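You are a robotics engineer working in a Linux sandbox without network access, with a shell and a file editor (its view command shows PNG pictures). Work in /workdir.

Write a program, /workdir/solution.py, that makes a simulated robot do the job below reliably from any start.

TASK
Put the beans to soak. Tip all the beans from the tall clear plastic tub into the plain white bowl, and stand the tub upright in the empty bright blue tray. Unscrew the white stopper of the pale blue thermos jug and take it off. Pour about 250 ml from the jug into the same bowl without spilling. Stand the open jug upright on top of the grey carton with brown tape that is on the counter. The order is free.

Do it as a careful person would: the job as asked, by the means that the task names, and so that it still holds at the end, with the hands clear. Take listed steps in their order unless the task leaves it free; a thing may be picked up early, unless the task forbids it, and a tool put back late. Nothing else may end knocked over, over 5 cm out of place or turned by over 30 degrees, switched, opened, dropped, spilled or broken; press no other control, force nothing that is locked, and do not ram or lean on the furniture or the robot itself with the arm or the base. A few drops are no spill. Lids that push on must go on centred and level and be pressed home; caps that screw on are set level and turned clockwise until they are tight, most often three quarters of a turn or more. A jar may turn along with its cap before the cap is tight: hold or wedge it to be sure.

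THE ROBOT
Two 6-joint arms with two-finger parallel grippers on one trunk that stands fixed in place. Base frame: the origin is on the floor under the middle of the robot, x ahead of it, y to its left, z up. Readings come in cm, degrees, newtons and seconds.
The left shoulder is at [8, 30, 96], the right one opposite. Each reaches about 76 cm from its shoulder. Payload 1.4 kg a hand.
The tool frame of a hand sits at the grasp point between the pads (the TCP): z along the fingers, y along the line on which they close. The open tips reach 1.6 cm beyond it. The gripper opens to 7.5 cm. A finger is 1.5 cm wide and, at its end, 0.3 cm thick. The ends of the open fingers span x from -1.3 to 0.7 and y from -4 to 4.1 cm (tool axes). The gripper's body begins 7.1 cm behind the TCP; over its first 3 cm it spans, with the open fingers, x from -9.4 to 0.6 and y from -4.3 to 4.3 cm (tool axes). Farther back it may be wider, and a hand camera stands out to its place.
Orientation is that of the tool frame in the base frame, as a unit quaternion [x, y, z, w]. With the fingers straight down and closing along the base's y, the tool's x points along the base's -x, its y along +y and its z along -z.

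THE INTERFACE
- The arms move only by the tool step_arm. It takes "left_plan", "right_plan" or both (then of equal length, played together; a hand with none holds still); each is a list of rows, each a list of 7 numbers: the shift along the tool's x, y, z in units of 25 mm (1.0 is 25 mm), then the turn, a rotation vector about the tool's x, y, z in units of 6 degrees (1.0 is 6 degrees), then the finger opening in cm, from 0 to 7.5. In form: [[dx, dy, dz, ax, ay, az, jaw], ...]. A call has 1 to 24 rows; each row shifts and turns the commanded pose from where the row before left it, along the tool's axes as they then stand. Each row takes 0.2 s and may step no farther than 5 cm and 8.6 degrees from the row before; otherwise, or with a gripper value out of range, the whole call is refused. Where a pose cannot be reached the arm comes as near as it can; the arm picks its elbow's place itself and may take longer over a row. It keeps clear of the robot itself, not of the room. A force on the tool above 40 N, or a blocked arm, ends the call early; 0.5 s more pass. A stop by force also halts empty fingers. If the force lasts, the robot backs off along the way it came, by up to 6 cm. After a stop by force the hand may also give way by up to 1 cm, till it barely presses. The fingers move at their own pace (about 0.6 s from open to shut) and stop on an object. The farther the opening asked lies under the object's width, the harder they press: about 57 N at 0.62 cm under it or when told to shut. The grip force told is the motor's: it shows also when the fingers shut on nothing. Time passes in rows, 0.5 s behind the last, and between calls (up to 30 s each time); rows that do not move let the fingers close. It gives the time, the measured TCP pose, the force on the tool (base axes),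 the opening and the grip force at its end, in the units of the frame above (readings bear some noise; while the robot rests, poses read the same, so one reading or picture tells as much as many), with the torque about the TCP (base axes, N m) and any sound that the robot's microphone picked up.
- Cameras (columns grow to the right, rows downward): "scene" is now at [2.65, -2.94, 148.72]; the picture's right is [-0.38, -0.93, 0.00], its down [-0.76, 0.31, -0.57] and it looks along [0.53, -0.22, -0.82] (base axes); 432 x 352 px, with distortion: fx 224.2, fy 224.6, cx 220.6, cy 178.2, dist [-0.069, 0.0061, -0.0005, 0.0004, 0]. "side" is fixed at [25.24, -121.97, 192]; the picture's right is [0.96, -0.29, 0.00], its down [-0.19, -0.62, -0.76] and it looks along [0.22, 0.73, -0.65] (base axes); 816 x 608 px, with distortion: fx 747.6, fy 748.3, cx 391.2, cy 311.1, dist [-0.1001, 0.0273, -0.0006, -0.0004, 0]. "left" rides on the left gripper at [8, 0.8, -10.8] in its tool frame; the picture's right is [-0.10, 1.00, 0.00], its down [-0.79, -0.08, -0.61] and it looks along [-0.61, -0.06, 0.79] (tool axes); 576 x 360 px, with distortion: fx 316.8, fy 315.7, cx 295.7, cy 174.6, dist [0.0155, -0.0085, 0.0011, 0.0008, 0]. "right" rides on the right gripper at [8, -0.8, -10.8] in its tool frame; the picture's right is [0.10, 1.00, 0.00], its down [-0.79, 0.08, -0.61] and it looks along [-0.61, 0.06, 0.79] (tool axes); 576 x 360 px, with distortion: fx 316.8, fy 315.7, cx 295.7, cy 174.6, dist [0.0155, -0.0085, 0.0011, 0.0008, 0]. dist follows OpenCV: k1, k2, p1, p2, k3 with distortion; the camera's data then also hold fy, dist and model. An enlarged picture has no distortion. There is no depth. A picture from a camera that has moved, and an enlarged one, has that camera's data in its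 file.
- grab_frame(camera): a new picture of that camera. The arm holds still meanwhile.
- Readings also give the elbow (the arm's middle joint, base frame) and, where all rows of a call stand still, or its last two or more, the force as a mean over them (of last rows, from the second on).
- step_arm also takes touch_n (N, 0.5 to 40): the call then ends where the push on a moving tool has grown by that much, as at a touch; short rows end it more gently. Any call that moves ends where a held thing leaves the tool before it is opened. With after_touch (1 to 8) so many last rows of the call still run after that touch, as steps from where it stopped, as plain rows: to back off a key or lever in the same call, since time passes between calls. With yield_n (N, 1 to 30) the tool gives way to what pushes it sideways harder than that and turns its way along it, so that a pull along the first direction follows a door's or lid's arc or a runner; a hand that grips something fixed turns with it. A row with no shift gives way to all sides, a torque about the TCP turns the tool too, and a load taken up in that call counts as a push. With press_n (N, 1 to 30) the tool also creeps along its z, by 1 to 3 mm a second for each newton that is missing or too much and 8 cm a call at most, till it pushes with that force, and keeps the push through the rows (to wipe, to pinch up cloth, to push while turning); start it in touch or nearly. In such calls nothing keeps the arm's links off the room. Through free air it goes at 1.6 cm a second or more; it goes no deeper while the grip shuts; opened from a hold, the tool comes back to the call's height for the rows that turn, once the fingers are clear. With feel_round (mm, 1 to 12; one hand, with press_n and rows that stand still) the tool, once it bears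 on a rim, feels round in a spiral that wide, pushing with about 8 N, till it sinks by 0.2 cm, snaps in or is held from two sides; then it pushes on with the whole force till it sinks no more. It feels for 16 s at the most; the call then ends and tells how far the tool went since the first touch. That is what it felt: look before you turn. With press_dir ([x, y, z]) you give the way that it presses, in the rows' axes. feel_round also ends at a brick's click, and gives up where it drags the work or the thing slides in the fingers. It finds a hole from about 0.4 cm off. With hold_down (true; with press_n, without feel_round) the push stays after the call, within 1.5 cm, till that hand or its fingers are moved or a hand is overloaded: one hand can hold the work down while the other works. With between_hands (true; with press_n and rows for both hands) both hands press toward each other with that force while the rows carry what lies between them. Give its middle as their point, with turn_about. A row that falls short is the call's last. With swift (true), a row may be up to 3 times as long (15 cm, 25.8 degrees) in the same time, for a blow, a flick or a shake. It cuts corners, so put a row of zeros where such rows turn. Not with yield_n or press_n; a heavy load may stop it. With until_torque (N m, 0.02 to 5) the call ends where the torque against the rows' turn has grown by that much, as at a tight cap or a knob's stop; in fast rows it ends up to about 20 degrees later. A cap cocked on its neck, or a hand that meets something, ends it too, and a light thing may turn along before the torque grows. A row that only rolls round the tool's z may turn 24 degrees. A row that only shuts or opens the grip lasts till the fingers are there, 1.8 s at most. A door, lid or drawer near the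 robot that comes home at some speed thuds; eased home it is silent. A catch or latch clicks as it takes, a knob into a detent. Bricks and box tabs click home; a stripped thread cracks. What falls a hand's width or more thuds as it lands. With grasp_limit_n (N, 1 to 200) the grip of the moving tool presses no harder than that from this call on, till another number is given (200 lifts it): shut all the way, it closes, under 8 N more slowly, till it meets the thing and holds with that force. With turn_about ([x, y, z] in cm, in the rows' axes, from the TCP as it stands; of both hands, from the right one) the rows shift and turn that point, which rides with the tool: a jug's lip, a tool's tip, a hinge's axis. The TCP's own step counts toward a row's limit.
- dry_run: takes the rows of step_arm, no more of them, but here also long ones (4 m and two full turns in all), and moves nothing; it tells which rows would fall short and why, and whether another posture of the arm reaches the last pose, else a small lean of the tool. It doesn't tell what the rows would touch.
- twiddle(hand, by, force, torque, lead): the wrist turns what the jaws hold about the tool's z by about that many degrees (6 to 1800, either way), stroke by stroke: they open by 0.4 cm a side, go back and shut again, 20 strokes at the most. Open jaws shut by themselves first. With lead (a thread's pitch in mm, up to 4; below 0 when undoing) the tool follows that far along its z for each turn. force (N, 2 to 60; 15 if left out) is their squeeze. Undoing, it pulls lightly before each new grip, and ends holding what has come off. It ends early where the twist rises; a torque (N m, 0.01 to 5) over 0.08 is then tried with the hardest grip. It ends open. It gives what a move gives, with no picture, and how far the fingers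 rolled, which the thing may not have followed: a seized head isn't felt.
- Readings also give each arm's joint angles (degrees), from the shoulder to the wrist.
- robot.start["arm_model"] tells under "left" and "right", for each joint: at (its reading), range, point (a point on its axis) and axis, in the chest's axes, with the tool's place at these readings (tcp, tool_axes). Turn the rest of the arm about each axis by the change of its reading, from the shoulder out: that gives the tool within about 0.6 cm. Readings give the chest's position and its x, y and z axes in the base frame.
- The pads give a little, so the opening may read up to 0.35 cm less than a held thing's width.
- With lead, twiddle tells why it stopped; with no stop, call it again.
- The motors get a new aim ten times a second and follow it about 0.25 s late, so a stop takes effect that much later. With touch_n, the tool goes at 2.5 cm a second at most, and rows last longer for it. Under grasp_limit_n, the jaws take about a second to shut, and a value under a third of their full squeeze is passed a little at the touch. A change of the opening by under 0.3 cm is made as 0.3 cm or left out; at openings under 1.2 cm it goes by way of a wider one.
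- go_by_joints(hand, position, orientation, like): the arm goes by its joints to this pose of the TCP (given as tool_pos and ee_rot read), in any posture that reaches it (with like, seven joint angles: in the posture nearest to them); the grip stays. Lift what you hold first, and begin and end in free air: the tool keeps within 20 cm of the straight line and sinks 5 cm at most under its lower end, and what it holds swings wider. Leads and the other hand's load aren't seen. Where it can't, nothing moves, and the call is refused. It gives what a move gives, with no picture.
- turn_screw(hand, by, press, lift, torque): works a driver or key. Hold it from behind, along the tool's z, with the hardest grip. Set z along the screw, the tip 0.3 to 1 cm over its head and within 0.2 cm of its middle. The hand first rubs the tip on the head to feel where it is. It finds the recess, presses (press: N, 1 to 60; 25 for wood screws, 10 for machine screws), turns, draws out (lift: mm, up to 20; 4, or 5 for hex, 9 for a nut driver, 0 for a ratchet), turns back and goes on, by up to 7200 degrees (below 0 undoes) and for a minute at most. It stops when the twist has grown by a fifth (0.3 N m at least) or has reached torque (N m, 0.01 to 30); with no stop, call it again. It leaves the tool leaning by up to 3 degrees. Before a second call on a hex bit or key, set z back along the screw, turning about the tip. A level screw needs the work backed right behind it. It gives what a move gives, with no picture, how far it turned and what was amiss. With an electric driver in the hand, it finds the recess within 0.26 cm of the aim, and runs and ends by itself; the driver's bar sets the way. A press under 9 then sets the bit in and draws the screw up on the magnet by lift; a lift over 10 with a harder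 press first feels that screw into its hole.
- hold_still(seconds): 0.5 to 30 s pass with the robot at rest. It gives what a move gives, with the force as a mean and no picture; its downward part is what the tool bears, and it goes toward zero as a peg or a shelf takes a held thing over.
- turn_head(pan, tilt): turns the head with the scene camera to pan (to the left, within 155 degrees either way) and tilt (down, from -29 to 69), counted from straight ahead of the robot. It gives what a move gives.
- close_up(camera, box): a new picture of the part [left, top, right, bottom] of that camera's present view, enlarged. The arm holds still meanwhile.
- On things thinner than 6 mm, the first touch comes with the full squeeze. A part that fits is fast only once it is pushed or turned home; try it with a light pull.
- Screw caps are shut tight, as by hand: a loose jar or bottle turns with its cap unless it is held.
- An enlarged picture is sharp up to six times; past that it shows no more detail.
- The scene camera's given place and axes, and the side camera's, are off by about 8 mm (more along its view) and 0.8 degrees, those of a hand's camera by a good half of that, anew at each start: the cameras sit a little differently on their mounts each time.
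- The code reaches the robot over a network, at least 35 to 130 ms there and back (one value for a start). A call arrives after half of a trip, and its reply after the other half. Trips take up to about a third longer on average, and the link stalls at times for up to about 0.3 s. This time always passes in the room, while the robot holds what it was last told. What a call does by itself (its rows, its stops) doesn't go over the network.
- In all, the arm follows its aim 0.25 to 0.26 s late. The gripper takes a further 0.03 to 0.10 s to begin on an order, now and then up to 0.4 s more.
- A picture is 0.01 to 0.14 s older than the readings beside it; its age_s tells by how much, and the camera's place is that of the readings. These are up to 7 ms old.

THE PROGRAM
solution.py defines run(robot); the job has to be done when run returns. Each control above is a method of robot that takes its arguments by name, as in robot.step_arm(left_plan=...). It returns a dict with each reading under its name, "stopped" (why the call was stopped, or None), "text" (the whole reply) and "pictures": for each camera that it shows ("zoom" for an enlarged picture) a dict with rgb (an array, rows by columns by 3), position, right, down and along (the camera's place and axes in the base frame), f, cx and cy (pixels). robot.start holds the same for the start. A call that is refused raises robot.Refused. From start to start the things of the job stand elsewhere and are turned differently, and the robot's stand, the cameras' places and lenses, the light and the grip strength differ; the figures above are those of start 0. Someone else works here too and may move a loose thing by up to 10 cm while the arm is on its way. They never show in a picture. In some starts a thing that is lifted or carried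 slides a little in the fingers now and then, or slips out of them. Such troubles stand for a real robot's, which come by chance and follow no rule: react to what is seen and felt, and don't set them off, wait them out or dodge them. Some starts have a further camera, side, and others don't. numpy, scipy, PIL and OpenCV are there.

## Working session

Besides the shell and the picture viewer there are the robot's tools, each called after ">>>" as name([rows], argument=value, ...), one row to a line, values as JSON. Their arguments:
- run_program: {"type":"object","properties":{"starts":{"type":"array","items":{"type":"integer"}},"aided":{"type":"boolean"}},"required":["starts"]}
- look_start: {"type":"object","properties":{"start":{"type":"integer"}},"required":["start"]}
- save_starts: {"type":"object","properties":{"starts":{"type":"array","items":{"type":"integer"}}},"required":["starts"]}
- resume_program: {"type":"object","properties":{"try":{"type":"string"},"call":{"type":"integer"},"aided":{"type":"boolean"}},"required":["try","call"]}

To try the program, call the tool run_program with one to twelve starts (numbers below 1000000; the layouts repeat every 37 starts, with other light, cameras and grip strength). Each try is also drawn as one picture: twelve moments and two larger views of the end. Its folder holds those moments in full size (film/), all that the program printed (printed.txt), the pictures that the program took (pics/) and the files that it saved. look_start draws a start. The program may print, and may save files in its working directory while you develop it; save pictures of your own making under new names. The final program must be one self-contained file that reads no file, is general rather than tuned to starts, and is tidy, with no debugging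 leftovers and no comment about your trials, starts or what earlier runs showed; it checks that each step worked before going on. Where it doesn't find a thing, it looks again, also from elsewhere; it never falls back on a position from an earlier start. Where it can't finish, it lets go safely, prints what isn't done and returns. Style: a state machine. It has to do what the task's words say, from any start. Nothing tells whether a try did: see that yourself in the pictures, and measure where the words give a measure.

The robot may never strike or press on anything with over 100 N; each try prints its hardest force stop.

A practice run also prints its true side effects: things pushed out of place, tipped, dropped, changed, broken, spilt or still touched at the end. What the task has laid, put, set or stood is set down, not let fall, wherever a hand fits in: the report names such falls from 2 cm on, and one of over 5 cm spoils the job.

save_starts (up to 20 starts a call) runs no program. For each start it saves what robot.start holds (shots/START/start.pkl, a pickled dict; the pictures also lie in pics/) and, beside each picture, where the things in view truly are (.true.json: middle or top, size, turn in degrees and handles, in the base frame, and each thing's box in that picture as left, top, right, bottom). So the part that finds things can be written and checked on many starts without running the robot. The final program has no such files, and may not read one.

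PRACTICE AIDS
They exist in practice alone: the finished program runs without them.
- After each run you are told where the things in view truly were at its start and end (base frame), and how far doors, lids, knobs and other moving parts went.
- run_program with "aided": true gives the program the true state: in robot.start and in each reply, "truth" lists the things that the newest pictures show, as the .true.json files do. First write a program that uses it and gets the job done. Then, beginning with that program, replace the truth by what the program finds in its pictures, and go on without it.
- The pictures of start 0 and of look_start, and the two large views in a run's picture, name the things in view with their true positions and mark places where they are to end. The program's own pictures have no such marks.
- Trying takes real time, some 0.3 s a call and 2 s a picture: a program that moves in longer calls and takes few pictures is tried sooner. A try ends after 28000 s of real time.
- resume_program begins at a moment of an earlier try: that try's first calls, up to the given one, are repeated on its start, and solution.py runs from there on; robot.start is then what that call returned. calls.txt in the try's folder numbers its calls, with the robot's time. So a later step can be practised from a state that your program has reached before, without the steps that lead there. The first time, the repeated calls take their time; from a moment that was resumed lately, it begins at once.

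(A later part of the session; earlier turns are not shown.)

```bash
cd /workdir && cat src/80_job.py
```

```text
# ---------------------------------------------------------------- the job

PLACES = vector(*grid(np.arange(COUNTER_EDGE + 2.0, 101.0, 1.5), np.arange(-90.0, 75.0, 1.5), [COUNTER]))
STEPS = {"stopper": "the stopper is not off the jug", "water": "the bowl does not hold the water",
         "jug": "the jug does not stand on the carton", "beans": "the beans are not all in the bowl",
         "tub": "the tub does not stand in the tray"}
MOST_SETBACKS = 7           # for each errand: the survey, the jug and the tub
HINGE_SQUEEZE = 8.0         # so light that the jug's handle can turn between the fingers
AFTERFLOW_ML = 25.0         # what still runs while the jug is tilted back
THREAD_TURN = 400.0         # the stopper stays in its thread for at least this turn


class Job:
    """The state machine. Each state does one step, checks it, and returns the next state."""

    def __init__(self, robot):
        self.robot = robot
        self.arms = Arm(robot, "left"), Arm(robot, "right")
        self.holder = self.turner = self.tipper = None
        self.eyes = Eyes(robot)
        self.things = {}
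        self.done = dict.fromkeys(STEPS, False)
        self.errand, self.failed = "survey", None
        self.setbacks, self.visits = Counter(), Counter()
        self.unscrewed = 0.0

    def run(self):
        state = self.unfold
        while state:
            self.visits[state] += 1
            try:
                state = state()
            except (Setback, self.robot.Refused) as setback:
                print(f"{state.__name__}: {setback}")
                self.failed = state
                self.setbacks.update((self.errand, state))
                state = self.recover if self.setbacks[self.errand] <= MOST_SETBACKS + 3 else None
        for step, complaint in STEPS.items():
            if not self.done[step]:
                print("Not done:", complaint)

    # ------------------------------------------------------------ keeping track of the things

    def look_of(self, name):
        return OPEN_JUG if name == "jug" and self.done["stopper"] else LOOKS[name]

    def solids(self, arm, *skip):
        """What the arm has to keep clear of: the things but those named, the clutter, and the other arm."""
        found = [s for name, thing in self.things.items() if name not in skip for s in solids_of(name, thing)]
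        for other in self.arms:
            if other is not arm and not other.parked:
                found += other.as_solids(other.pose, other.opening)
        return found + self.eyes.clutter

    def round_about(self, name):
        at = self.things[name].at
        return at + vector(*grid(*[np.arange(-13.5, 13.6, 1.5)] * 2, [0.0]))

    def seek(self, name, places):
        pose = self.eyes.search(self.look_of(name), places)
        if pose is None:
            raise Setback(f"the {name} is not to be seen")
        return pose

    def locate(self, name):
        """Find a thing in plain view anew, round the place where it was."""
        pose = self.seek(name, self.round_about(name))
        self.things[name] = self.eyes.standing(self.look_of(name), pose, self.things[name].at[2])
        return self.things[name]

    def refresh(self, name):
        """Look whether a thing, which may be partly hidden, has been moved; if so, note its new place."""
        look, old = self.look_of(name), self.things[name]
        staying = self.eyes.inspect(look, old.pose, (1.2, 1.2, 1.0, 2.0, 2.0, 3.0))[1]
        if staying > 0.75:
            return False
        self.eyes.glance()
        pose, match = self.eyes.scan(look, self.round_about(name))
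        moved = match > max(staying + 0.13, look.least_match) and abs(origin(pose)[2] - old.at[2]) < 4.5
        if moved:
            self.things[name] = self.eyes.standing(look, pose, old.at[2])
        return moved

    def confirm(self, name):
        if self.refresh(name):
            raise Setback(f"the {name} has been moved")

    def watch(self, arm):
        """Look at the jug in the hand. A small offset of its handle is the arm's error; the rest has slipped."""
        seen = self.eyes.track(arm)
        if seen is not None:
            offset = placed(seen, BAR) - placed(arm.held, BAR)
            arm.correct(offset / max(length(offset) / 2.0, 1.0))
            arm.load.pose = inverse(arm.pose) @ seen
        return seen is not None

    def check_jug(self, arm):
        if not self.watch(arm):
            raise Setback("the jug is not to be seen in the hand")
        arm.check_grip()

    def tub_in_tray(self):
        pose, match = self.eyes.inspect(TUB_TOP, self.things["tub"].pose, (4.0, 4.0, 2.0, 3.0, 3.0, 0.0))
        foot = self.eyes.standing(TUB_TOP, pose).at
        return match > TUB_TOP.least_match and within(self.things["tray"], TRAY_FLOOR, foot)

    def regauge(self, arm):
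        """Note how the tub now sits in the fingers, as the hand's camera sees it."""
        arm.check_grip()
        seen = self.eyes.sight(arm, arm.held, (2.0, 1.5, 3.5, 6.0, 20.0, 0.0), 0.035)
        if seen is not None:
            arm.load.pose = inverse(arm.pose) @ seen

    # ------------------------------------------------------------ shared moves

    def steer(self, arm, grasp, reach):
        """Correct the arm by what its own camera sees. Gives the grasp, rolled to fit where the fit is tight."""
        pose, middle = self.things[arm.hold.thing].pose, arm.hold.middle
        seen = self.eyes.sight(arm, pose, (reach,) * 3 + (8.0, 8.0, 6.0), [0.013 * reach ** 2] * 3 + [0.03] * 3)
        if seen is None:
            raise Setback(f"the {arm.hand} hand does not see the {arm.hold.thing}")
        arm.correct(placed(pose, middle) - placed(seen, middle))
        ahead = heading(yaw_of(grasp))
        roll = 0.0 if arm.hold is BY_KNOB else dot(rotvec(seen @ inverse(pose)), ahead)
        return about(origin(grasp), spin(ahead, np.clip(roll, -7.0, 7.0))) @ grasp

    def close_in(self, arm, grasp):
        """Bring the open hand the last bit to the grasp. A thing that keeps receding is being pushed."""
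        arm.settle(0.4, 2)
        arm.glide(self.steer(arm, grasp, 2.5), 1.2)
        bias = arm.bias
        for attempt in range(4):
            arm.settle()
            goal = self.steer(arm, grasp, 1.5)
            if length(origin(arm.pose) - origin(goal)) < arm.hold.slack * (1.0 + attempt / 3.0):
                return
            if length(arm.bias - bias) > 2.5:
                break
            arm.hop(goal)
        raise Setback(f"the {arm.hand} hand does not get round the {arm.hold.thing}")

    def reach_for(self, arm, hold, grasp):
        arm.jaw = hold.jaw
        arm.travel(backed(grasp, *STAND_OFF), self.solids(arm))
        if not any(other.hold for other in self.arms):
            self.confirm(hold.thing)
        arm.hold = hold
        arm.settle(0.4, 2)
        arm.glide(backed(self.steer(arm, grasp, 3.0), 5.5), 1.2)
        arm.correct(0.4 * arm.bias)                     # a look from afar is not wholly trusted
        self.close_in(arm, grasp)

    def pinch_knob(self, arm):
        """Shut the hand on the knob. A narrow grip has only its top, a wide one has the jug's neck."""
        arm.set_jaw(0.0)
        for _ in range(2):
            if 2 * KNOB_RADIUS - 0.25 < arm.opening < BY_KNOB.openings[1]:
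                break
            rise = 0.7 if arm.opening > 2 * KNOB_RADIUS else -0.5
            arm.set_jaw(WIDE_JAW)
            arm.hop(shift(rise * Z) @ arm.goal)
            arm.settle(0.25)
            arm.set_jaw(0.0)
        arm.check_grip()
        arm.relax()

    def right_jug(self, arm):
        """Stand the jug on the counter, however it hangs in the hand."""
        for rise in (5.0, 3.0):
            self.watch(arm)
            goal = plan_righting(arm, arm.load, origin(arm.held), self.solids(arm), self.eyes.bare)
            arm.travel(shift(rise * Z) @ goal, self.solids(arm))
            arm.weigh()
        arm.land(goal)
        arm.set_jaw(0.0, HINGE_SQUEEZE)
        for _ in range(5):
            self.watch(arm)
            if tilt_of(arm.held) < 9.0:
                return
            tools, jugs = swinging_up(arm.pose, arm.held)
            for pose in shift(origin(tools[1:]) - origin(arm.pose)) @ arm.goal:
                arm.glide(pose, 0.8)
            arm.load.pose = inverse(arm.pose) @ jugs[-1]
        arm.relax()
        arm.set_jaw(0.0)
        arm.load.weight = JUG_WEIGHT - WANTED_ML / 100.0
        raise Setback("the jug does not come upright")

    def check_tub_left(self, arm, grasp):
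        """Shut the fingers a little, to feel whether the tub, which is wider at its top, has come along."""
        arm.set_jaw(5.5, BY_SIDES.squeeze)
        if arm.opening > 6.5:
            arm.source = shift(self.things.pop("tub").at) @ spin(Z, yaw_of(grasp))
            arm.hold, arm.load = BY_SIDES, tub_load(arm.source, grasp)
            raise Setback("the tub sticks between the fingers")

    def withdraw(self, arm):
        """Open the hand, note where its load is left, and go home."""
        if arm.load.name:
            at = origin(arm.held)
            on_carton = within(self.things["carton"], CARTON_SIZE, at)
            floor = COUNTER + (CARTON_SIZE[2] if on_carton else 0.0)
            self.things[arm.load.name] = Thing(vector(at[0], at[1], floor), float(bearing(arm.held[:3, 0])))
            arm.load = NO_LOAD
        if arm.hold:
            arm.relax()
            arm.release()
            hold, arm.hold, grasp = arm.hold, None, arm.goal
            for pose in stations(down_the_tub(grasp) if hold is BY_SIDES else grasp, *hold.way_out):
                arm.glide(pose, 1.0)
            if hold is BY_SIDES:
                self.check_tub_left(arm, grasp)
        if not arm.parked:
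            arm.trim = np.zeros(6)
            arm.travel(arm.home, self.solids(arm), risk=10.0)
            arm.correct(arm.bias)
            arm.hop(arm.home)

    # ------------------------------------------------------------ states: finding out what to do

    def unfold(self):
        for arm in self.arms:
            self.eyes.calibrate(arm)
            arm.unfold()
        return self.survey

    def survey(self):
        """Find all things, and choose the hand that reaches both the bowl and the carton with the jug."""
        poses = {name: self.seek(name, PLACES) for name in LOOKS}
        correction = self.eyes.level(origin(np.stack(list(poses.values()))))
        self.eyes.glance()
        self.things = {name: self.eyes.standing(LOOKS[name], correction @ pose) for name, pose in poses.items()}
        self.eyes.chart(self.things)
        costs = []
        for arm in self.arms:
            load, solids = jug_load(np.eye(4), handle_grasp(arm, np.eye(4))), self.solids(arm, "jug")
            lighter = replace(load, weight=JUG_WEIGHT - WANTED_ML / 100.0)
            costs.append(pour_options(arm, load, self.things["bowl"], solids, self.eyes.wide.eye)[1].min()
                         + carton_options(arm, lighter, self.things["carton"], solids)[1].min())
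        self.holder, self.turner = self.arms[::1 if costs[0] < costs[1] + 0.3 else -1]
        return self.choose

    def review(self):
        """With the hands clear, look how everything stands."""
        if self.errand == "jug":
            jug = self.locate("jug")
            self.done["stopper"] = self.done["stopper"] or self.eyes.is_open(jug)
            self.done["jug"] = jug.at[2] > COUNTER + 1.0 and within(self.things["carton"], CARTON_SIZE, jug.at, 3.0)
        else:
            self.done["tub"] = self.tub_in_tray()
        if not self.done["tub"]:
            for name in ("bowl", "tray", "tub") + (() if self.done["jug"] else ("carton",)):
                self.refresh(name)
        return self.choose

    def choose(self):
        """The water goes first, as it is measured in the empty bowl."""
        for errand, state in (("jug", self.turn_jug), ("tub", self.take_tub)):
            if not self.done[errand] and self.setbacks[errand] < MOST_SETBACKS and self.visits[state] < 12:
                self.errand = errand
                return state
        return None

    def recover(self):
        """Try the step twice more with what is still well in the hand; else let go and take a fresh look."""
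        for arm in self.arms:
            arm.feel()
        carrying = any(arm.laden and not arm.askew for arm in self.arms)
        repeatable = (self.stow_stopper, self.pour_water, self.place_jug, self.tip_beans, self.check_beans,
                      self.place_tub)
        hopeful = self.setbacks[self.failed] % 3 and self.setbacks[self.errand] < MOST_SETBACKS
        return self.failed if carrying and hopeful and self.failed in repeatable else self.let_go

    def let_go(self):
        """Put down what is still in the hands, and clear them away."""
        for arm in sorted(self.arms, key=lambda arm: arm is self.holder):
            if arm.laden and arm.hold is BY_HANDLE:
                self.right_jug(arm)
            elif arm.laden:
                goal = arm.load.tool_at(arm.source)
                arm.travel(shift(2.5 * Z) @ goal, self.solids(arm, "jug"))
                arm.land(goal)
            self.withdraw(arm)
        if self.setbacks[self.errand] > MOST_SETBACKS:
            return None if self.errand == "survey" else self.choose
        return self.survey if self.errand == "survey" else self.review

    # ------------------------------------------------------------ states: the jug

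    def turn_jug(self):
        """Carry the jug by its knob until one hand can take its handle and the other its stopper."""
        arm, jug, solids = self.holder, self.things["jug"], self.solids(self.holder, "jug")
        if self.done["stopper"] or hold_cost(arm, self.turner, jug.at[None], np.array([jug.yaw]), solids)[0] < 1.2:
            return self.hold_jug
        grasp, path = plan_jug_move(arm, self.turner, jug, solids, self.eyes.bare)
        self.reach_for(arm, BY_KNOB, grasp)
        self.pinch_knob(arm)
        arm.lift(jug_load(jug.pose, arm.pose, 10.0), 2.5)
        arm.weigh()
        for pose in path[1:]:
            arm.check_grip()
            arm.glide(arm.load.tool_at(shift(2.5 * Z) @ pose), 3.0, 6.0)
            arm.source = pose
        arm.land(arm.load.tool_at(path[-1]))
        self.withdraw(arm)
        return self.review

    def hold_jug(self):
        arm = self.holder
        self.reach_for(arm, BY_HANDLE, handle_grasp(arm, self.things["jug"].pose))
        arm.set_jaw(0.0)
        arm.check_grip()
        arm.relax(3)
        return self.lift_jug if self.done["stopper"] else self.unscrew

    def unscrew(self):
        """Turn the stopper stroke by stroke, in the end with a pull, until it comes up."""
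        arm, jug = self.turner, self.things["jug"]
        pitch, first, last = plan_strokes(arm, jug.at, self.solids(arm, "jug") + solids_of("jug", jug)[3:])
        start, t = (first + last) / 2, fractions(16)
        self.reach_for(arm, BY_KNOB, knob_grasp(jug.at, start, pitch))
        for _ in range(round(1100.0 / (last - first))):
            self.pinch_knob(arm)
            self.holder.feel()
            gripped, anchor = arm.pose, placed(inverse(self.holder.pose), origin(arm.pose))
            self.unscrewed += last - start
            pull = 2.5 if self.unscrewed > THREAD_TURN else 0.5
            stroke = about(jug.at, spin(Z, t * (last - start))) @ gripped
            arm.follow(shift(scaled(pull * t, Z)) @ stroke)
            if self.stopper_rise(anchor) > 1.2:
                arm.glide(shift(5.3 * Z) @ stroke[-5], 0.6)
                if self.stopper_rise(anchor) > 2.8 and arm.opening > BY_KNOB.openings[0]:
                    arm.source = shift(jug.at + (KNOB_TOP - STOPPER_HEIGHT) * Z)
                    arm.load = Load("stopper", inverse(gripped) @ arm.source, STOPPER_POINTS)
                    arm.glide(shift(1.5 * Z) @ arm.goal, 0.8)
                    return self.stow_stopper
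            arm.glide(stroke[-1], 0.8)                  # a stopper that is loose is set back, not let fall
            start = first
            arm.relax(2)
            arm.set_jaw(WIDE_JAW)
            arm.glide(backed(knob_grasp(jug.at, last, pitch), 3.0, 1.8))
            arm.follow(backed(knob_grasp(jug.at, last + fractions(12) * (first - last), pitch), 3.0, 1.8))
            arm.glide(backed(knob_grasp(jug.at, first, pitch), 3.0, 0.5))
            self.close_in(arm, knob_grasp(jug.at, first, pitch))
        raise Setback("the stopper does not come loose")

    def stopper_rise(self, anchor):
        """How far the turning hand has risen over the anchor, a point that rides with the holding hand."""
        self.holder.feel()
        return origin(self.turner.pose)[2] - placed(self.holder.pose, anchor)[2]

    def stow_stopper(self):
        arm = self.turner
        arm.check_grip()
        goal = plan_stopper_place(arm, arm.load, self.solids(arm), self.eyes.bare)
        arm.travel(backed(goal, 0.0, 5.0), self.solids(arm))
        arm.check_grip()
        arm.land(goal)
        self.withdraw(arm)
        self.done["stopper"] = self.eyes.is_open(self.things["jug"])
        if not self.done["stopper"]:
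            raise Setback("the stopper is still in the jug")
        return self.lift_jug

    def lift_jug(self):
        arm = self.holder
        for name in ("bowl", "carton"):
            self.refresh(name)
        arm.lift(jug_load(self.things.pop("jug").pose, arm.pose, 10.0), 3.0)
        arm.weigh()
        return self.place_jug if self.done["water"] else self.pour_water

    def pour_water(self):
        arm = self.holder
        self.check_jug(arm)
        self.refresh("bowl")
        bowl = self.things["bowl"]
        paths, costs = pour_options(arm, arm.load, bowl, self.solids(arm), self.eyes.wide.eye)
        jugs = paths[cheapest(costs, "the jug does not reach the bowl")] @ arm.load.pose
        arm.travel(arm.load.tool_at(shift(2.0 * Z) @ jugs[0]), self.solids(arm))
        arm.settle(0.5, 2)
        self.check_jug(arm)
        self.confirm("bowl")
        self.meter(arm, bowl, shift(self.eyes.bowl_view(bowl)[1] - bowl.at) @ jugs)
        self.robot.hold_still(seconds=3.0)
        water = self.eyes.water_in(bowl)
        if water < WANTED_ML - AFTERFLOW_ML - 5.0:
            raise Setback(f"only {water:.0f} ml are in the bowl")
        print(f"The bowl holds {water:.0f} ml.")
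        self.done["water"] = True
        return self.place_jug

    def meter(self, arm, bowl, jugs):
        """Tilt the jug through its poses, ever more slowly, till what still runs will be enough; then tilt it back."""
        def tilted(deg):
            k = min(np.searchsorted(JUG_TILTS, deg, "right"), len(jugs) - 1)
            t = (deg - JUG_TILTS[k - 1]) / (JUG_TILTS[k] - JUG_TILTS[k - 1])
            return arm.load.tool_at(blend(jugs[k - 1], jugs[k], np.array([t]))[0])

        tilt, weight = JUG_TILTS[0], arm.load.weight
        before = last = water = self.eyes.water_in(bowl)
        try:
            while water + 0.5 * (water - last) + AFTERFLOW_ML < WANTED_ML and tilt < JUG_TILTS[-1]:
                if water < before + 20.0:
                    tilt += np.interp(tilt, (70.0, 86.0), (7.0, 1.3))
                else:
                    tilt += 1.0 if water < 0.45 * WANTED_ML else 0.4
                arm.follow([tilted(tilt)])
                if 77.0 < tilt < 82.0:
                    self.check_jug(arm)
                last, water = water, self.eyes.water_in(bowl)
                arm.load.weight = weight - (water - before) / 100.0
        finally:
            for deg in np.linspace(tilt, JUG_TILTS[0], 6)[1:] if arm.laden and not arm.askew else ():
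                arm.hop(tilted(deg))

    def place_jug(self):
        arm = self.holder
        self.check_jug(arm)
        for rise in (6.0, 4.0):
            tools, costs = carton_options(arm, arm.load, self.things["carton"], self.solids(arm))
            costs += length(origin(tools) - origin(arm.pose)) / 50.0
            goal = tools[cheapest(costs, "the jug does not reach the carton")] @ arm.load.pose
            arm.travel(arm.load.tool_at(shift(rise * Z) @ goal), self.solids(arm))
            arm.weigh()
            arm.settle(0.5, 2)
            self.check_jug(arm)
        self.confirm("carton")
        arm.land(arm.load.tool_at(goal))
        self.withdraw(arm)
        return self.review

    # ------------------------------------------------------------ states: the tub

    def take_tub(self):
        tub, solids = self.locate("tub"), self.solids(None, "tub")
        uses = [lambda arm, load: tipping_options(arm, load, self.things["bowl"], solids),
                lambda arm, load: tray_options(arm, load, self.things["tray"], self.solids(arm, "tub", "tray"))]
        arm, grasp = plan_tub_grasp(self.arms, tub, uses, solids)
        self.tipper = arm
        self.reach_for(arm, BY_SIDES, grasp)
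        arm.set_jaw(0.0)
        arm.check_grip()
        arm.relax()
        load = tub_load(shift(self.things.pop("tub").at) @ spin(Z, yaw_of(arm.pose)), arm.pose)
        arm.correct(arm.bias * (0.6, 0.6, 0.0))         # much of it comes from nudging the tub, and holds only here
        arm.lift(load, 5.0)
        return self.place_tub if self.done["beans"] else self.tip_beans

    def tip_beans(self):
        arm = self.tipper
        for loyalty in (0.0, 0.02):
            self.regauge(arm)
            paths, costs = tipping_options(arm, arm.load, self.things["bowl"], self.solids(arm))
            costs += loyalty * length(rotvec(inverse(arm.pose) @ paths[:, 0]))
            tools = paths[cheapest(costs, "the tub does not reach the bowl")]
            arm.travel(tools[0], self.solids(arm))
        self.confirm("bowl")
        arm.settle(0.4, 2)
        arm.follow(blend(tools[:-1], tools[1:], fractions(6)).reshape(-1, 4, 4))
        arm.follow(tools[[-2, -2, -1, -1, -1] * 3])
        arm.load.weight = 0.3
        arm.glide(TUB_RETURN @ tools[-1])
        arm.follow(TUB_RETURN @ blend(tools[:0:-1], tools[-2::-1], fractions(2)).reshape(-1, 4, 4))
        return self.check_beans

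    def check_beans(self):
        """Show the inside of the tub to the head camera, and look for the heap in the bowl."""
        arm = self.tipper
        tools, costs = showing_options(arm, arm.load, self.eyes.wide.eye, self.solids(arm))
        arm.travel(tools[cheapest(costs, "the tub cannot be shown")], self.solids(arm))
        self.regauge(arm)
        self.done["beans"] = not self.eyes.beans_in_tub(arm.held)
        return self.place_tub if self.done["beans"] or self.visits[self.tip_beans] > 3 else self.tip_beans

    def place_tub(self):
        arm = self.tipper
        self.refresh("tray")
        paths, costs = tray_options(arm, arm.load, self.things["tray"], self.solids(arm, "tray"))
        path = paths[cheapest(costs, "the tub does not reach the tray")] @ arm.load.pose
        arm.travel(arm.load.tool_at(path[0]), self.solids(arm))
        arm.settle(0.4, 2)
        self.regauge(arm)
        self.confirm("tray")
        arm.glide(arm.load.tool_at(path[1]))
        arm.land(arm.load.tool_at(path[2]))
        self.withdraw(arm)
        self.done["beans"] &= self.eyes.beans_in_bowl(self.things["bowl"])
        return self.review


def run(robot):
    Job(robot).run()
```

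```bash
cd /workdir && cat src/70_view.py src/72_models.py
```

```text
# ---------------------------------------------------------------- pictures, and fitting outlines to them

class View:
    """A picture with its camera."""

    def __init__(self, picture, mount=np.eye(4)):
        self.rgb = np.asarray(picture["rgb"], np.float32)
        self.pose = shift(picture["position"])
        self.pose[:3, :3] = np.transpose([picture[name] for name in ("right", "down", "along")])
        self.pose = self.pose @ mount
        self.eye = origin(self.pose)
        self.focal = np.array([picture["f"], picture.get("fy", picture["f"])])
        self.centre = np.array([picture["cx"], picture["cy"]])
        self.bend = picture.get("dist", (0.0, 0.0))[:2]
        self.size = np.array(self.rgb.shape[1::-1])
        self.fields = {}

    def pixels(self, points):
        local = (points - self.eye) @ self.pose[:3, :3]
        flat = local[..., :2] / np.maximum(local[..., 2:], 0.1)
        square = np.minimum(dot(flat, flat), 3.0)
        return self.centre + self.focal * scaled(1.0 + square * (self.bend[0] + square * self.bend[1]), flat)

    def shows(self, points, margin=0.0):
        pixels = self.pixels(points)
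        return ((pixels >= margin) & (pixels <= self.size - 1 - margin)).all(-1)

    def read(self, image, pixels):
        """The image's values at the pixels; zero outside it."""
        rows = pixels.reshape(-1, pixels.shape[-2], 2).astype(np.float32)
        values = [cv2.remap(image, rows[k:k + 30000], None, cv2.INTER_LINEAR) for k in range(0, len(rows), 30000)]
        return np.concatenate(values).reshape(pixels.shape[:-1] + image.shape[2:])

    def brightness(self, points):
        return self.read(self.rgb, self.pixels(points)).mean((-2, -1))

    def edges(self, blur):
        """Thin edges as vectors at twice the angle of their normals, blurred; about 1 long on a clear edge."""
        if not self.fields:
            tone = cv2.GaussianBlur(np.log(self.rgb + 25.0), (0, 0), 1.0)
            down, right = np.gradient(tone, axis=(0, 1))
            field = ((right + 1j * down) ** 2).sum(-1)
            power, normal = abs(field).astype(np.float32), np.exp(0.5j * np.angle(field))
            here = np.dstack(np.meshgrid(*map(np.arange, self.size)))
            step = np.dstack([normal.real, normal.imag])
            crest = power >= np.maximum(self.read(power, here + step), self.read(power, here - step))
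            field *= crest / (power + 0.02 ** 2)
            self.fields[0.0] = np.dstack([field.real, field.imag]).astype(np.float32)
        if blur not in self.fields:
            self.fields[blur] = cv2.GaussianBlur(self.fields[0.0], (0, 0), blur) * 2.5 * blur
        return self.fields[blur]

    def eye_of(self, pose):
        """Where the camera is in the frame of a thing at that pose."""
        return carried(inverse(pose), self.eye[None])[0]

    def match(self, poses, outline, blur):
        """For each pose, the share of the outline that lies on edges of the picture."""
        starts, ends = (self.pixels(carried(poses, outline[:, k])) for k in (0, 1))
        right, down = np.moveaxis(ends - starts, -1, 0)
        field = self.read(self.edges(blur), (starts + ends) / 2)
        agreement = (field[..., 0] * (down ** 2 - right ** 2) - 2.0 * field[..., 1] * right * down)
        return np.clip(agreement / (right ** 2 + down ** 2 + 1e-9), -0.2, 1.0).mean(-1)

    def fit(self, model, pose, spread, pivot=(0.0, 0.0, 0.0), doubt=0.01):
        """The pose near the given one at which the model's outline matches best, and that match.

        The spread says how far to search: three shifts, then three turns about the pivot, in the model's axes.
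        The doubt is how much better a pose has to match that lies a whole spread away.
        """
        def posed(steps):
            return pose @ shift(steps[..., :3]) @ about(pivot, twist(steps[..., 3:]))

        spread, dice = np.asarray(spread, float), np.random.default_rng(0)
        reach = self.focal[0] * spread[:3].max() / length(carried(pose, np.array([pivot]))[0] - self.eye)
        trials = dice.uniform(-1.0, 1.0, (4000, 6)) * [1.0, 1.0, 1.0, 0.5, 0.5, 0.5]
        best = np.zeros((1, 6))
        for blur in np.geomspace(max(reach / 9.0, 1.5), 1.2, 6).round(1).repeat(2):
            outline = model(self.eye_of(posed(best[0] * spread)))
            scores = self.match(posed(trials * spread), outline, blur) - dot(doubt, trials ** 2)
            best = trials[np.argsort(-scores)[:40]]
            parents = best[dice.integers(40, size=(3, 600))]
            trials = parents[0] + 0.6 * (parents[1] - parents[2]) + dice.normal(size=(600, 6)) * blur / reach / 2.0
            trials = np.vstack([best, np.clip(trials, -1.2, 1.2)])
        pose = posed(best[0] * spread)
        return pose, float(self.match(pose[None], outline, 1.5)[0])


# Outlines are short strokes (n x 2 ends x 3) in a thing's own frame, as seen from an eye in that frame.

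def strokes(corners, spacing):
    """Strokes of about that length along a line through the corners."""
    corners = np.asarray(corners, float)
    way = np.append(0.0, np.cumsum(length(np.diff(corners, axis=0))))
    marks = np.linspace(0.0, way[-1], max(round(way[-1] / spacing), 1) + 1)
    points = np.transpose([np.interp(marks, way, axis) for axis in corners.T])
    return np.stack([points[:-1], points[1:]], 1)


def hoop(radius, height, spacing):
    return strokes(ring(radius, height, 48)[np.arange(-1, 48)], spacing)


def flanks(profile, eye, spacing):
    """Where the sight lines graze a round thing."""
    found = [np.zeros((0, 2, 3))]
    for (r0, h0), (r1, h1) in zip(profile, profile[1:]):
        cosine = (r0 + (r1 - r0) / (h1 - h0) * (eye[2] - h0)) / length(eye[:2])
        for side in (-1.0, 1.0) if abs(cosine) < 1.0 else ():
            out = heading(bearing(eye) + side * math.degrees(math.acos(cosine)))
            found.append(strokes([r0 * out + h0 * Z, r1 * out + h1 * Z], spacing))
    return np.concatenate(found)


def tube(corners, radius, eye, spacing):
    core = strokes(corners, spacing)
    across = np.cross(core[:, 1] - core[:, 0], core[:, 0] - eye)
    across = scaled(radius / length(across), across)[:, None]
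    return np.concatenate([core + across, core - across])


def unhidden(outline, profile, eye):
    """The strokes that the round thing with this profile does not hide."""
    middles = outline.mean(1)
    rays = scaled(1.0 / length(eye - middles), eye - middles)
    probes = middles[:, None] + scaled(np.geomspace(0.5, 22.0, 24), rays[:, None])
    radii, heights = np.transpose(profile)
    return outline[(length(probes[..., :2]) > np.interp(probes[..., 2], heights, radii, 0.0, 0.0) - 0.12).all(-1)]


FINGER = [(-4.03, 3.75, -3.54), (-1.45, 3.75, 0.42), (-0.3, 3.75, 1.53), (0.71, 3.75, 1.38), (0.71, 4.0, 1.28),
          (0.71, 4.46, -1.32), (0.71, 5.49, -3.74)]
JUG_SHAPE = [(6.5, 1.05), (6.5, 16.7), (5.6, 18.2), (4.7, 18.8), (4.6, 19.5), (3.15, 21.2), (3.15, 24.2)]
KNOB_SHAPE = [(1.6, 24.2), (1.6, 24.6), (1.9, 25.9), (1.3, 26.35)]
OUTER_RIM, INNER_RIM = (3.15, 0.72), (2.62, 0.62)       # the radius, and how far the spout is drawn out
HANDLE = [(-6.5, 0.0, 16.55), (-10.6, 0.0, 16.2), (-11.65, 0.0, 14.8), (-11.65, 0.0, 7.7), (-10.8, 0.0, 6.4),
          (-6.5, 0.0, 4.0)]
SPOUT_GAP = 2.85 * heading(np.arange(-20.0, 21.0, 10.0)) + JUG_LIP[2] * Z


def fingers_outline(eye):
    finger = strokes(FINGER, 0.3)
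    return np.concatenate([finger, finger * (1.0, -1.0, 1.0)])


def jug_rim(radius, spout):
    ways = np.arange(-180.0, 181.0, 7.5)
    return scaled(radius + spout * np.cos(np.radians(np.clip(2.0 * ways, -90.0, 90.0))) ** 2, heading(ways))


def neck_outline(eye, spacing):
    (_, low), (_, high) = JUG_SHAPE[-2:]
    rim = jug_rim(*OUTER_RIM)
    turn = wrap(bearing(rim - eye) - bearing(-eye))
    parts = [strokes(rim + z * Z, spacing) for z in (low, high)]
    parts += [strokes([rim[k] + low * Z, rim[k] + high * Z], spacing / 2) for k in (turn.argmin(), turn.argmax())]
    return np.concatenate(parts)


def mouth_outline(eye):
    rims = [strokes(jug_rim(*rim) + JUG_LIP[2] * Z, 0.25) for rim in (OUTER_RIM, INNER_RIM)]
    return unhidden(np.concatenate(rims), KNOB_SHAPE, eye)


def knob_outline(eye, spacing):
    parts = [flanks(KNOB_SHAPE, eye, spacing / 2), hoop(*KNOB_SHAPE[2], spacing), hoop(*KNOB_SHAPE[3], spacing)]
    return unhidden(np.concatenate(parts + [neck_outline(eye, spacing)]), JUG_SHAPE + KNOB_SHAPE, eye)


def top_outline(eye):
    return np.concatenate([knob_outline(eye, 0.35), unhidden(flanks(JUG_SHAPE[1:-1], eye, 0.5), JUG_SHAPE, eye)])


def handle_outline(eye):
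    parts = [tube(HANDLE, HANDLE_RADIUS, eye, 0.4), flanks(JUG_SHAPE[:2], eye, 0.6)]
    return unhidden(np.concatenate(parts), JUG_SHAPE, eye)


def body_outline(eye):
    return unhidden(np.concatenate([flanks(JUG_SHAPE[:-1], eye, 0.8), hoop(*JUG_SHAPE[0], 0.8)]), JUG_SHAPE, eye)


def bare_jug_outline(eye):
    return np.concatenate([body_outline(eye), knob_outline(eye, 0.8)])


def loop_outline(eye):
    return unhidden(tube(HANDLE, HANDLE_RADIUS, eye, 0.8), JUG_SHAPE, eye)


def jug_outline(eye):
    return np.concatenate([bare_jug_outline(eye), loop_outline(eye)])


def held_jug_outline(eye):
    top = np.concatenate([neck_outline(eye, 0.5), strokes(jug_rim(*INNER_RIM) + JUG_LIP[2] * Z, 0.5)])
    return np.concatenate([body_outline(eye), unhidden(top, JUG_SHAPE, eye)])


def open_jug_outline(eye):
    return np.concatenate([held_jug_outline(eye), loop_outline(eye)])


def tub_outline(eye):
    ends = np.concatenate([hoop(*TUB_PROFILE[0], 0.6), hoop(*TUB_PROFILE[-1], 0.3)])
    return np.concatenate([flanks(TUB_PROFILE, eye, 0.4), unhidden(ends, TUB_PROFILE, eye)])


def tub_top_outline(eye):
    upper = [(radius_at(TUB_PROFILE, 5.0), 5.0), TUB_PROFILE[-1]]
    return np.concatenate([flanks(upper, eye, 0.4), hoop(*TUB_PROFILE[-1], 0.5)])


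def bowl_outline(eye):
    return hoop(BOWL_RADIUS, BOWL_HEIGHT, 0.6)


def corners(size, height):
    return vector([1.0, -1.0, -1.0, 1.0, 1.0], [1.0, 1.0, -1.0, -1.0, 1.0], 0.0) * size / 2 + height * Z


def carton_outline(eye):
    top, foot = corners(CARTON_SIZE, CARTON_SIZE[2]), corners(CARTON_SIZE, 0.0)
    lines = [top] + [[top[0] * (1, 0, 1) + side * TAPE_WIDTH * Y, top[1] * (1, 0, 1) + side * TAPE_WIDTH * Y]
                     for side in (-0.5, 0.5)]
    for k in range(4):
        middle = (foot[k] + foot[k + 1]) / 2
        if dot(eye - middle, middle) > 0:
            lines.append([top[k], foot[k], foot[k + 1], top[k + 1]])
    return np.concatenate([strokes(line, 1.2) for line in lines])


def tray_outline(eye):
    rims = [corners(np.add(TRAY_SIZE, grown), height) for grown, height in ((0.3, 7.1), (-2.1, 7.4))]
    return np.concatenate([strokes([0.9 * a + 0.1 * b, 0.1 * a + 0.9 * b], 1.0)
                           for rim in rims for a, b in zip(rim, rim[1:])])


@dataclass
class Part:
    """An outline to be fitted, the point that it is turned about, and the least match that counts."""
    outline: callable
    middle: np.ndarray
    least_match: float


@dataclass
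class Look(Part):
    """How a whole thing looks: its size, and where it has which colour (a round thing with x towards the eye)."""
    reach: float
    patches: dict = None
    boxy: bool = False


@dataclass
class Hold(Part):
    """A part that a hand takes, and how."""
    thing: str
    jaw: float          # the opening on the way in
    slack: float        # how near the grasp the hand has to come
    openings: tuple     # those of a good grip
    way_out: tuple      # steps back and up
    squeeze: float = FULL_SQUEEZE


BY_KNOB = Hold(top_outline, 24.0 * Z, 0.27, "jug", WIDE_JAW, 0.5, (2.7, 4.5), ((2.5, 0.5), (5.0, 3.0)))
BY_HANDLE = Hold(handle_outline, np.array(BAR) + Z, 0.3, "jug", HANDLE_JAW, 1.0, (1.0, 2.4), ((4.5, 0.0), (9.0, 1.0)))
BY_SIDES = Hold(tub_outline, 5.5 * Z, 0.3, "tub", WIDE_JAW, 0.45, (5.2, 7.7), ((3.5, 1.0), (5.0, 8.0)), 45.0)
LOOKS = {
    "jug": Look(jug_outline, 13.0 * Z, 0.4, 19.0,
                {"pale blue": vector(*grid([5.0], [-4.0, 0.0, 4.0], [4.0, 9.0, 14.0, 18.0]))}),
    "bowl": Look(bowl_outline, BOWL_HEIGHT * Z, 0.6, 14.0, {"white": ring(7.8, BOWL_HEIGHT)}),
    "tray": Look(tray_outline, 7.0 * Z, 0.6, 24.0,
                 {"bright blue": vector(*grid([-10.0, 0.0, 10.0], [-14.0, -5.0, 5.0, 14.0], [7.5]))}, True),
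    "carton": Look(carton_outline, 8.0 * Z, 0.42, 20.0,
                   {"tape": vector(np.linspace(-11.0, 11.0, 9), 0.0, 9.0),
                    "light grey": vector(*grid([-10.0, -6.0, 6.0, 10.0], [-5.0, 5.0], [9.0]))}, True),
    "tub": Look(tub_outline, 5.5 * Z, 0.55, 11.0, {"milky": vector(*grid([2.5], [-1.7, 0.0, 1.7], [2.0, 6.0, 10.0]))}),
}
OPEN_JUG = replace(LOOKS["jug"], outline=open_jug_outline)
HELD_JUG = replace(LOOKS["jug"], outline=held_jug_outline, least_match=0.36)
JUG_OUTLINES = (jug_outline, open_jug_outline)
JUG_MOUTH = Look(mouth_outline, JUG_LIP[2] * Z, 0.6, 7.0)
TUB_TOP = Look(tub_top_outline, 8.0 * Z, 0.62, 14.0)

# log(blue / red), log(green / red) and log(brightness), and how far each may be off
COLOURS = {
    "pale blue": ((0.16, 0.13, 5.1), (0.1, 0.09, 0.5)),
    "white": ((0.0, 0.0, 5.5), (0.09, 0.08, 0.25)),
    "bright blue": ((0.78, 0.49, 5.0), (0.25, 0.18, 0.6)),
    "tape": ((-0.75, -0.19, 4.9), (0.22, 0.1, 0.4)),
    "light grey": ((0.02, 0.03, 5.35), (0.09, 0.08, 0.35)),
    "milky": ((-0.05, -0.04, 4.85), (0.12, 0.1, 0.3)),
    "beans": ((-0.75, -0.7, 3.8), (0.25, 0.25, 0.5)),
    "counter": ((-0.43, -0.41, 4.5), (0.2, 0.18, 0.7)),
}


def likeness(view, colour):
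    """How much each pixel is like the colour, from 0 to 1."""
    red, green, blue = np.moveaxis(np.log(cv2.GaussianBlur(view.rgb, (0, 0), 0.8) + 5.0), -1, 0)
    tones = np.dstack([blue - red, green - red, (red + green + blue) / 3.0])
    middle, spread = COLOURS[colour]
    return np.exp(-0.5 * length((tones - middle) / spread) ** 2).astype(np.float32)
```

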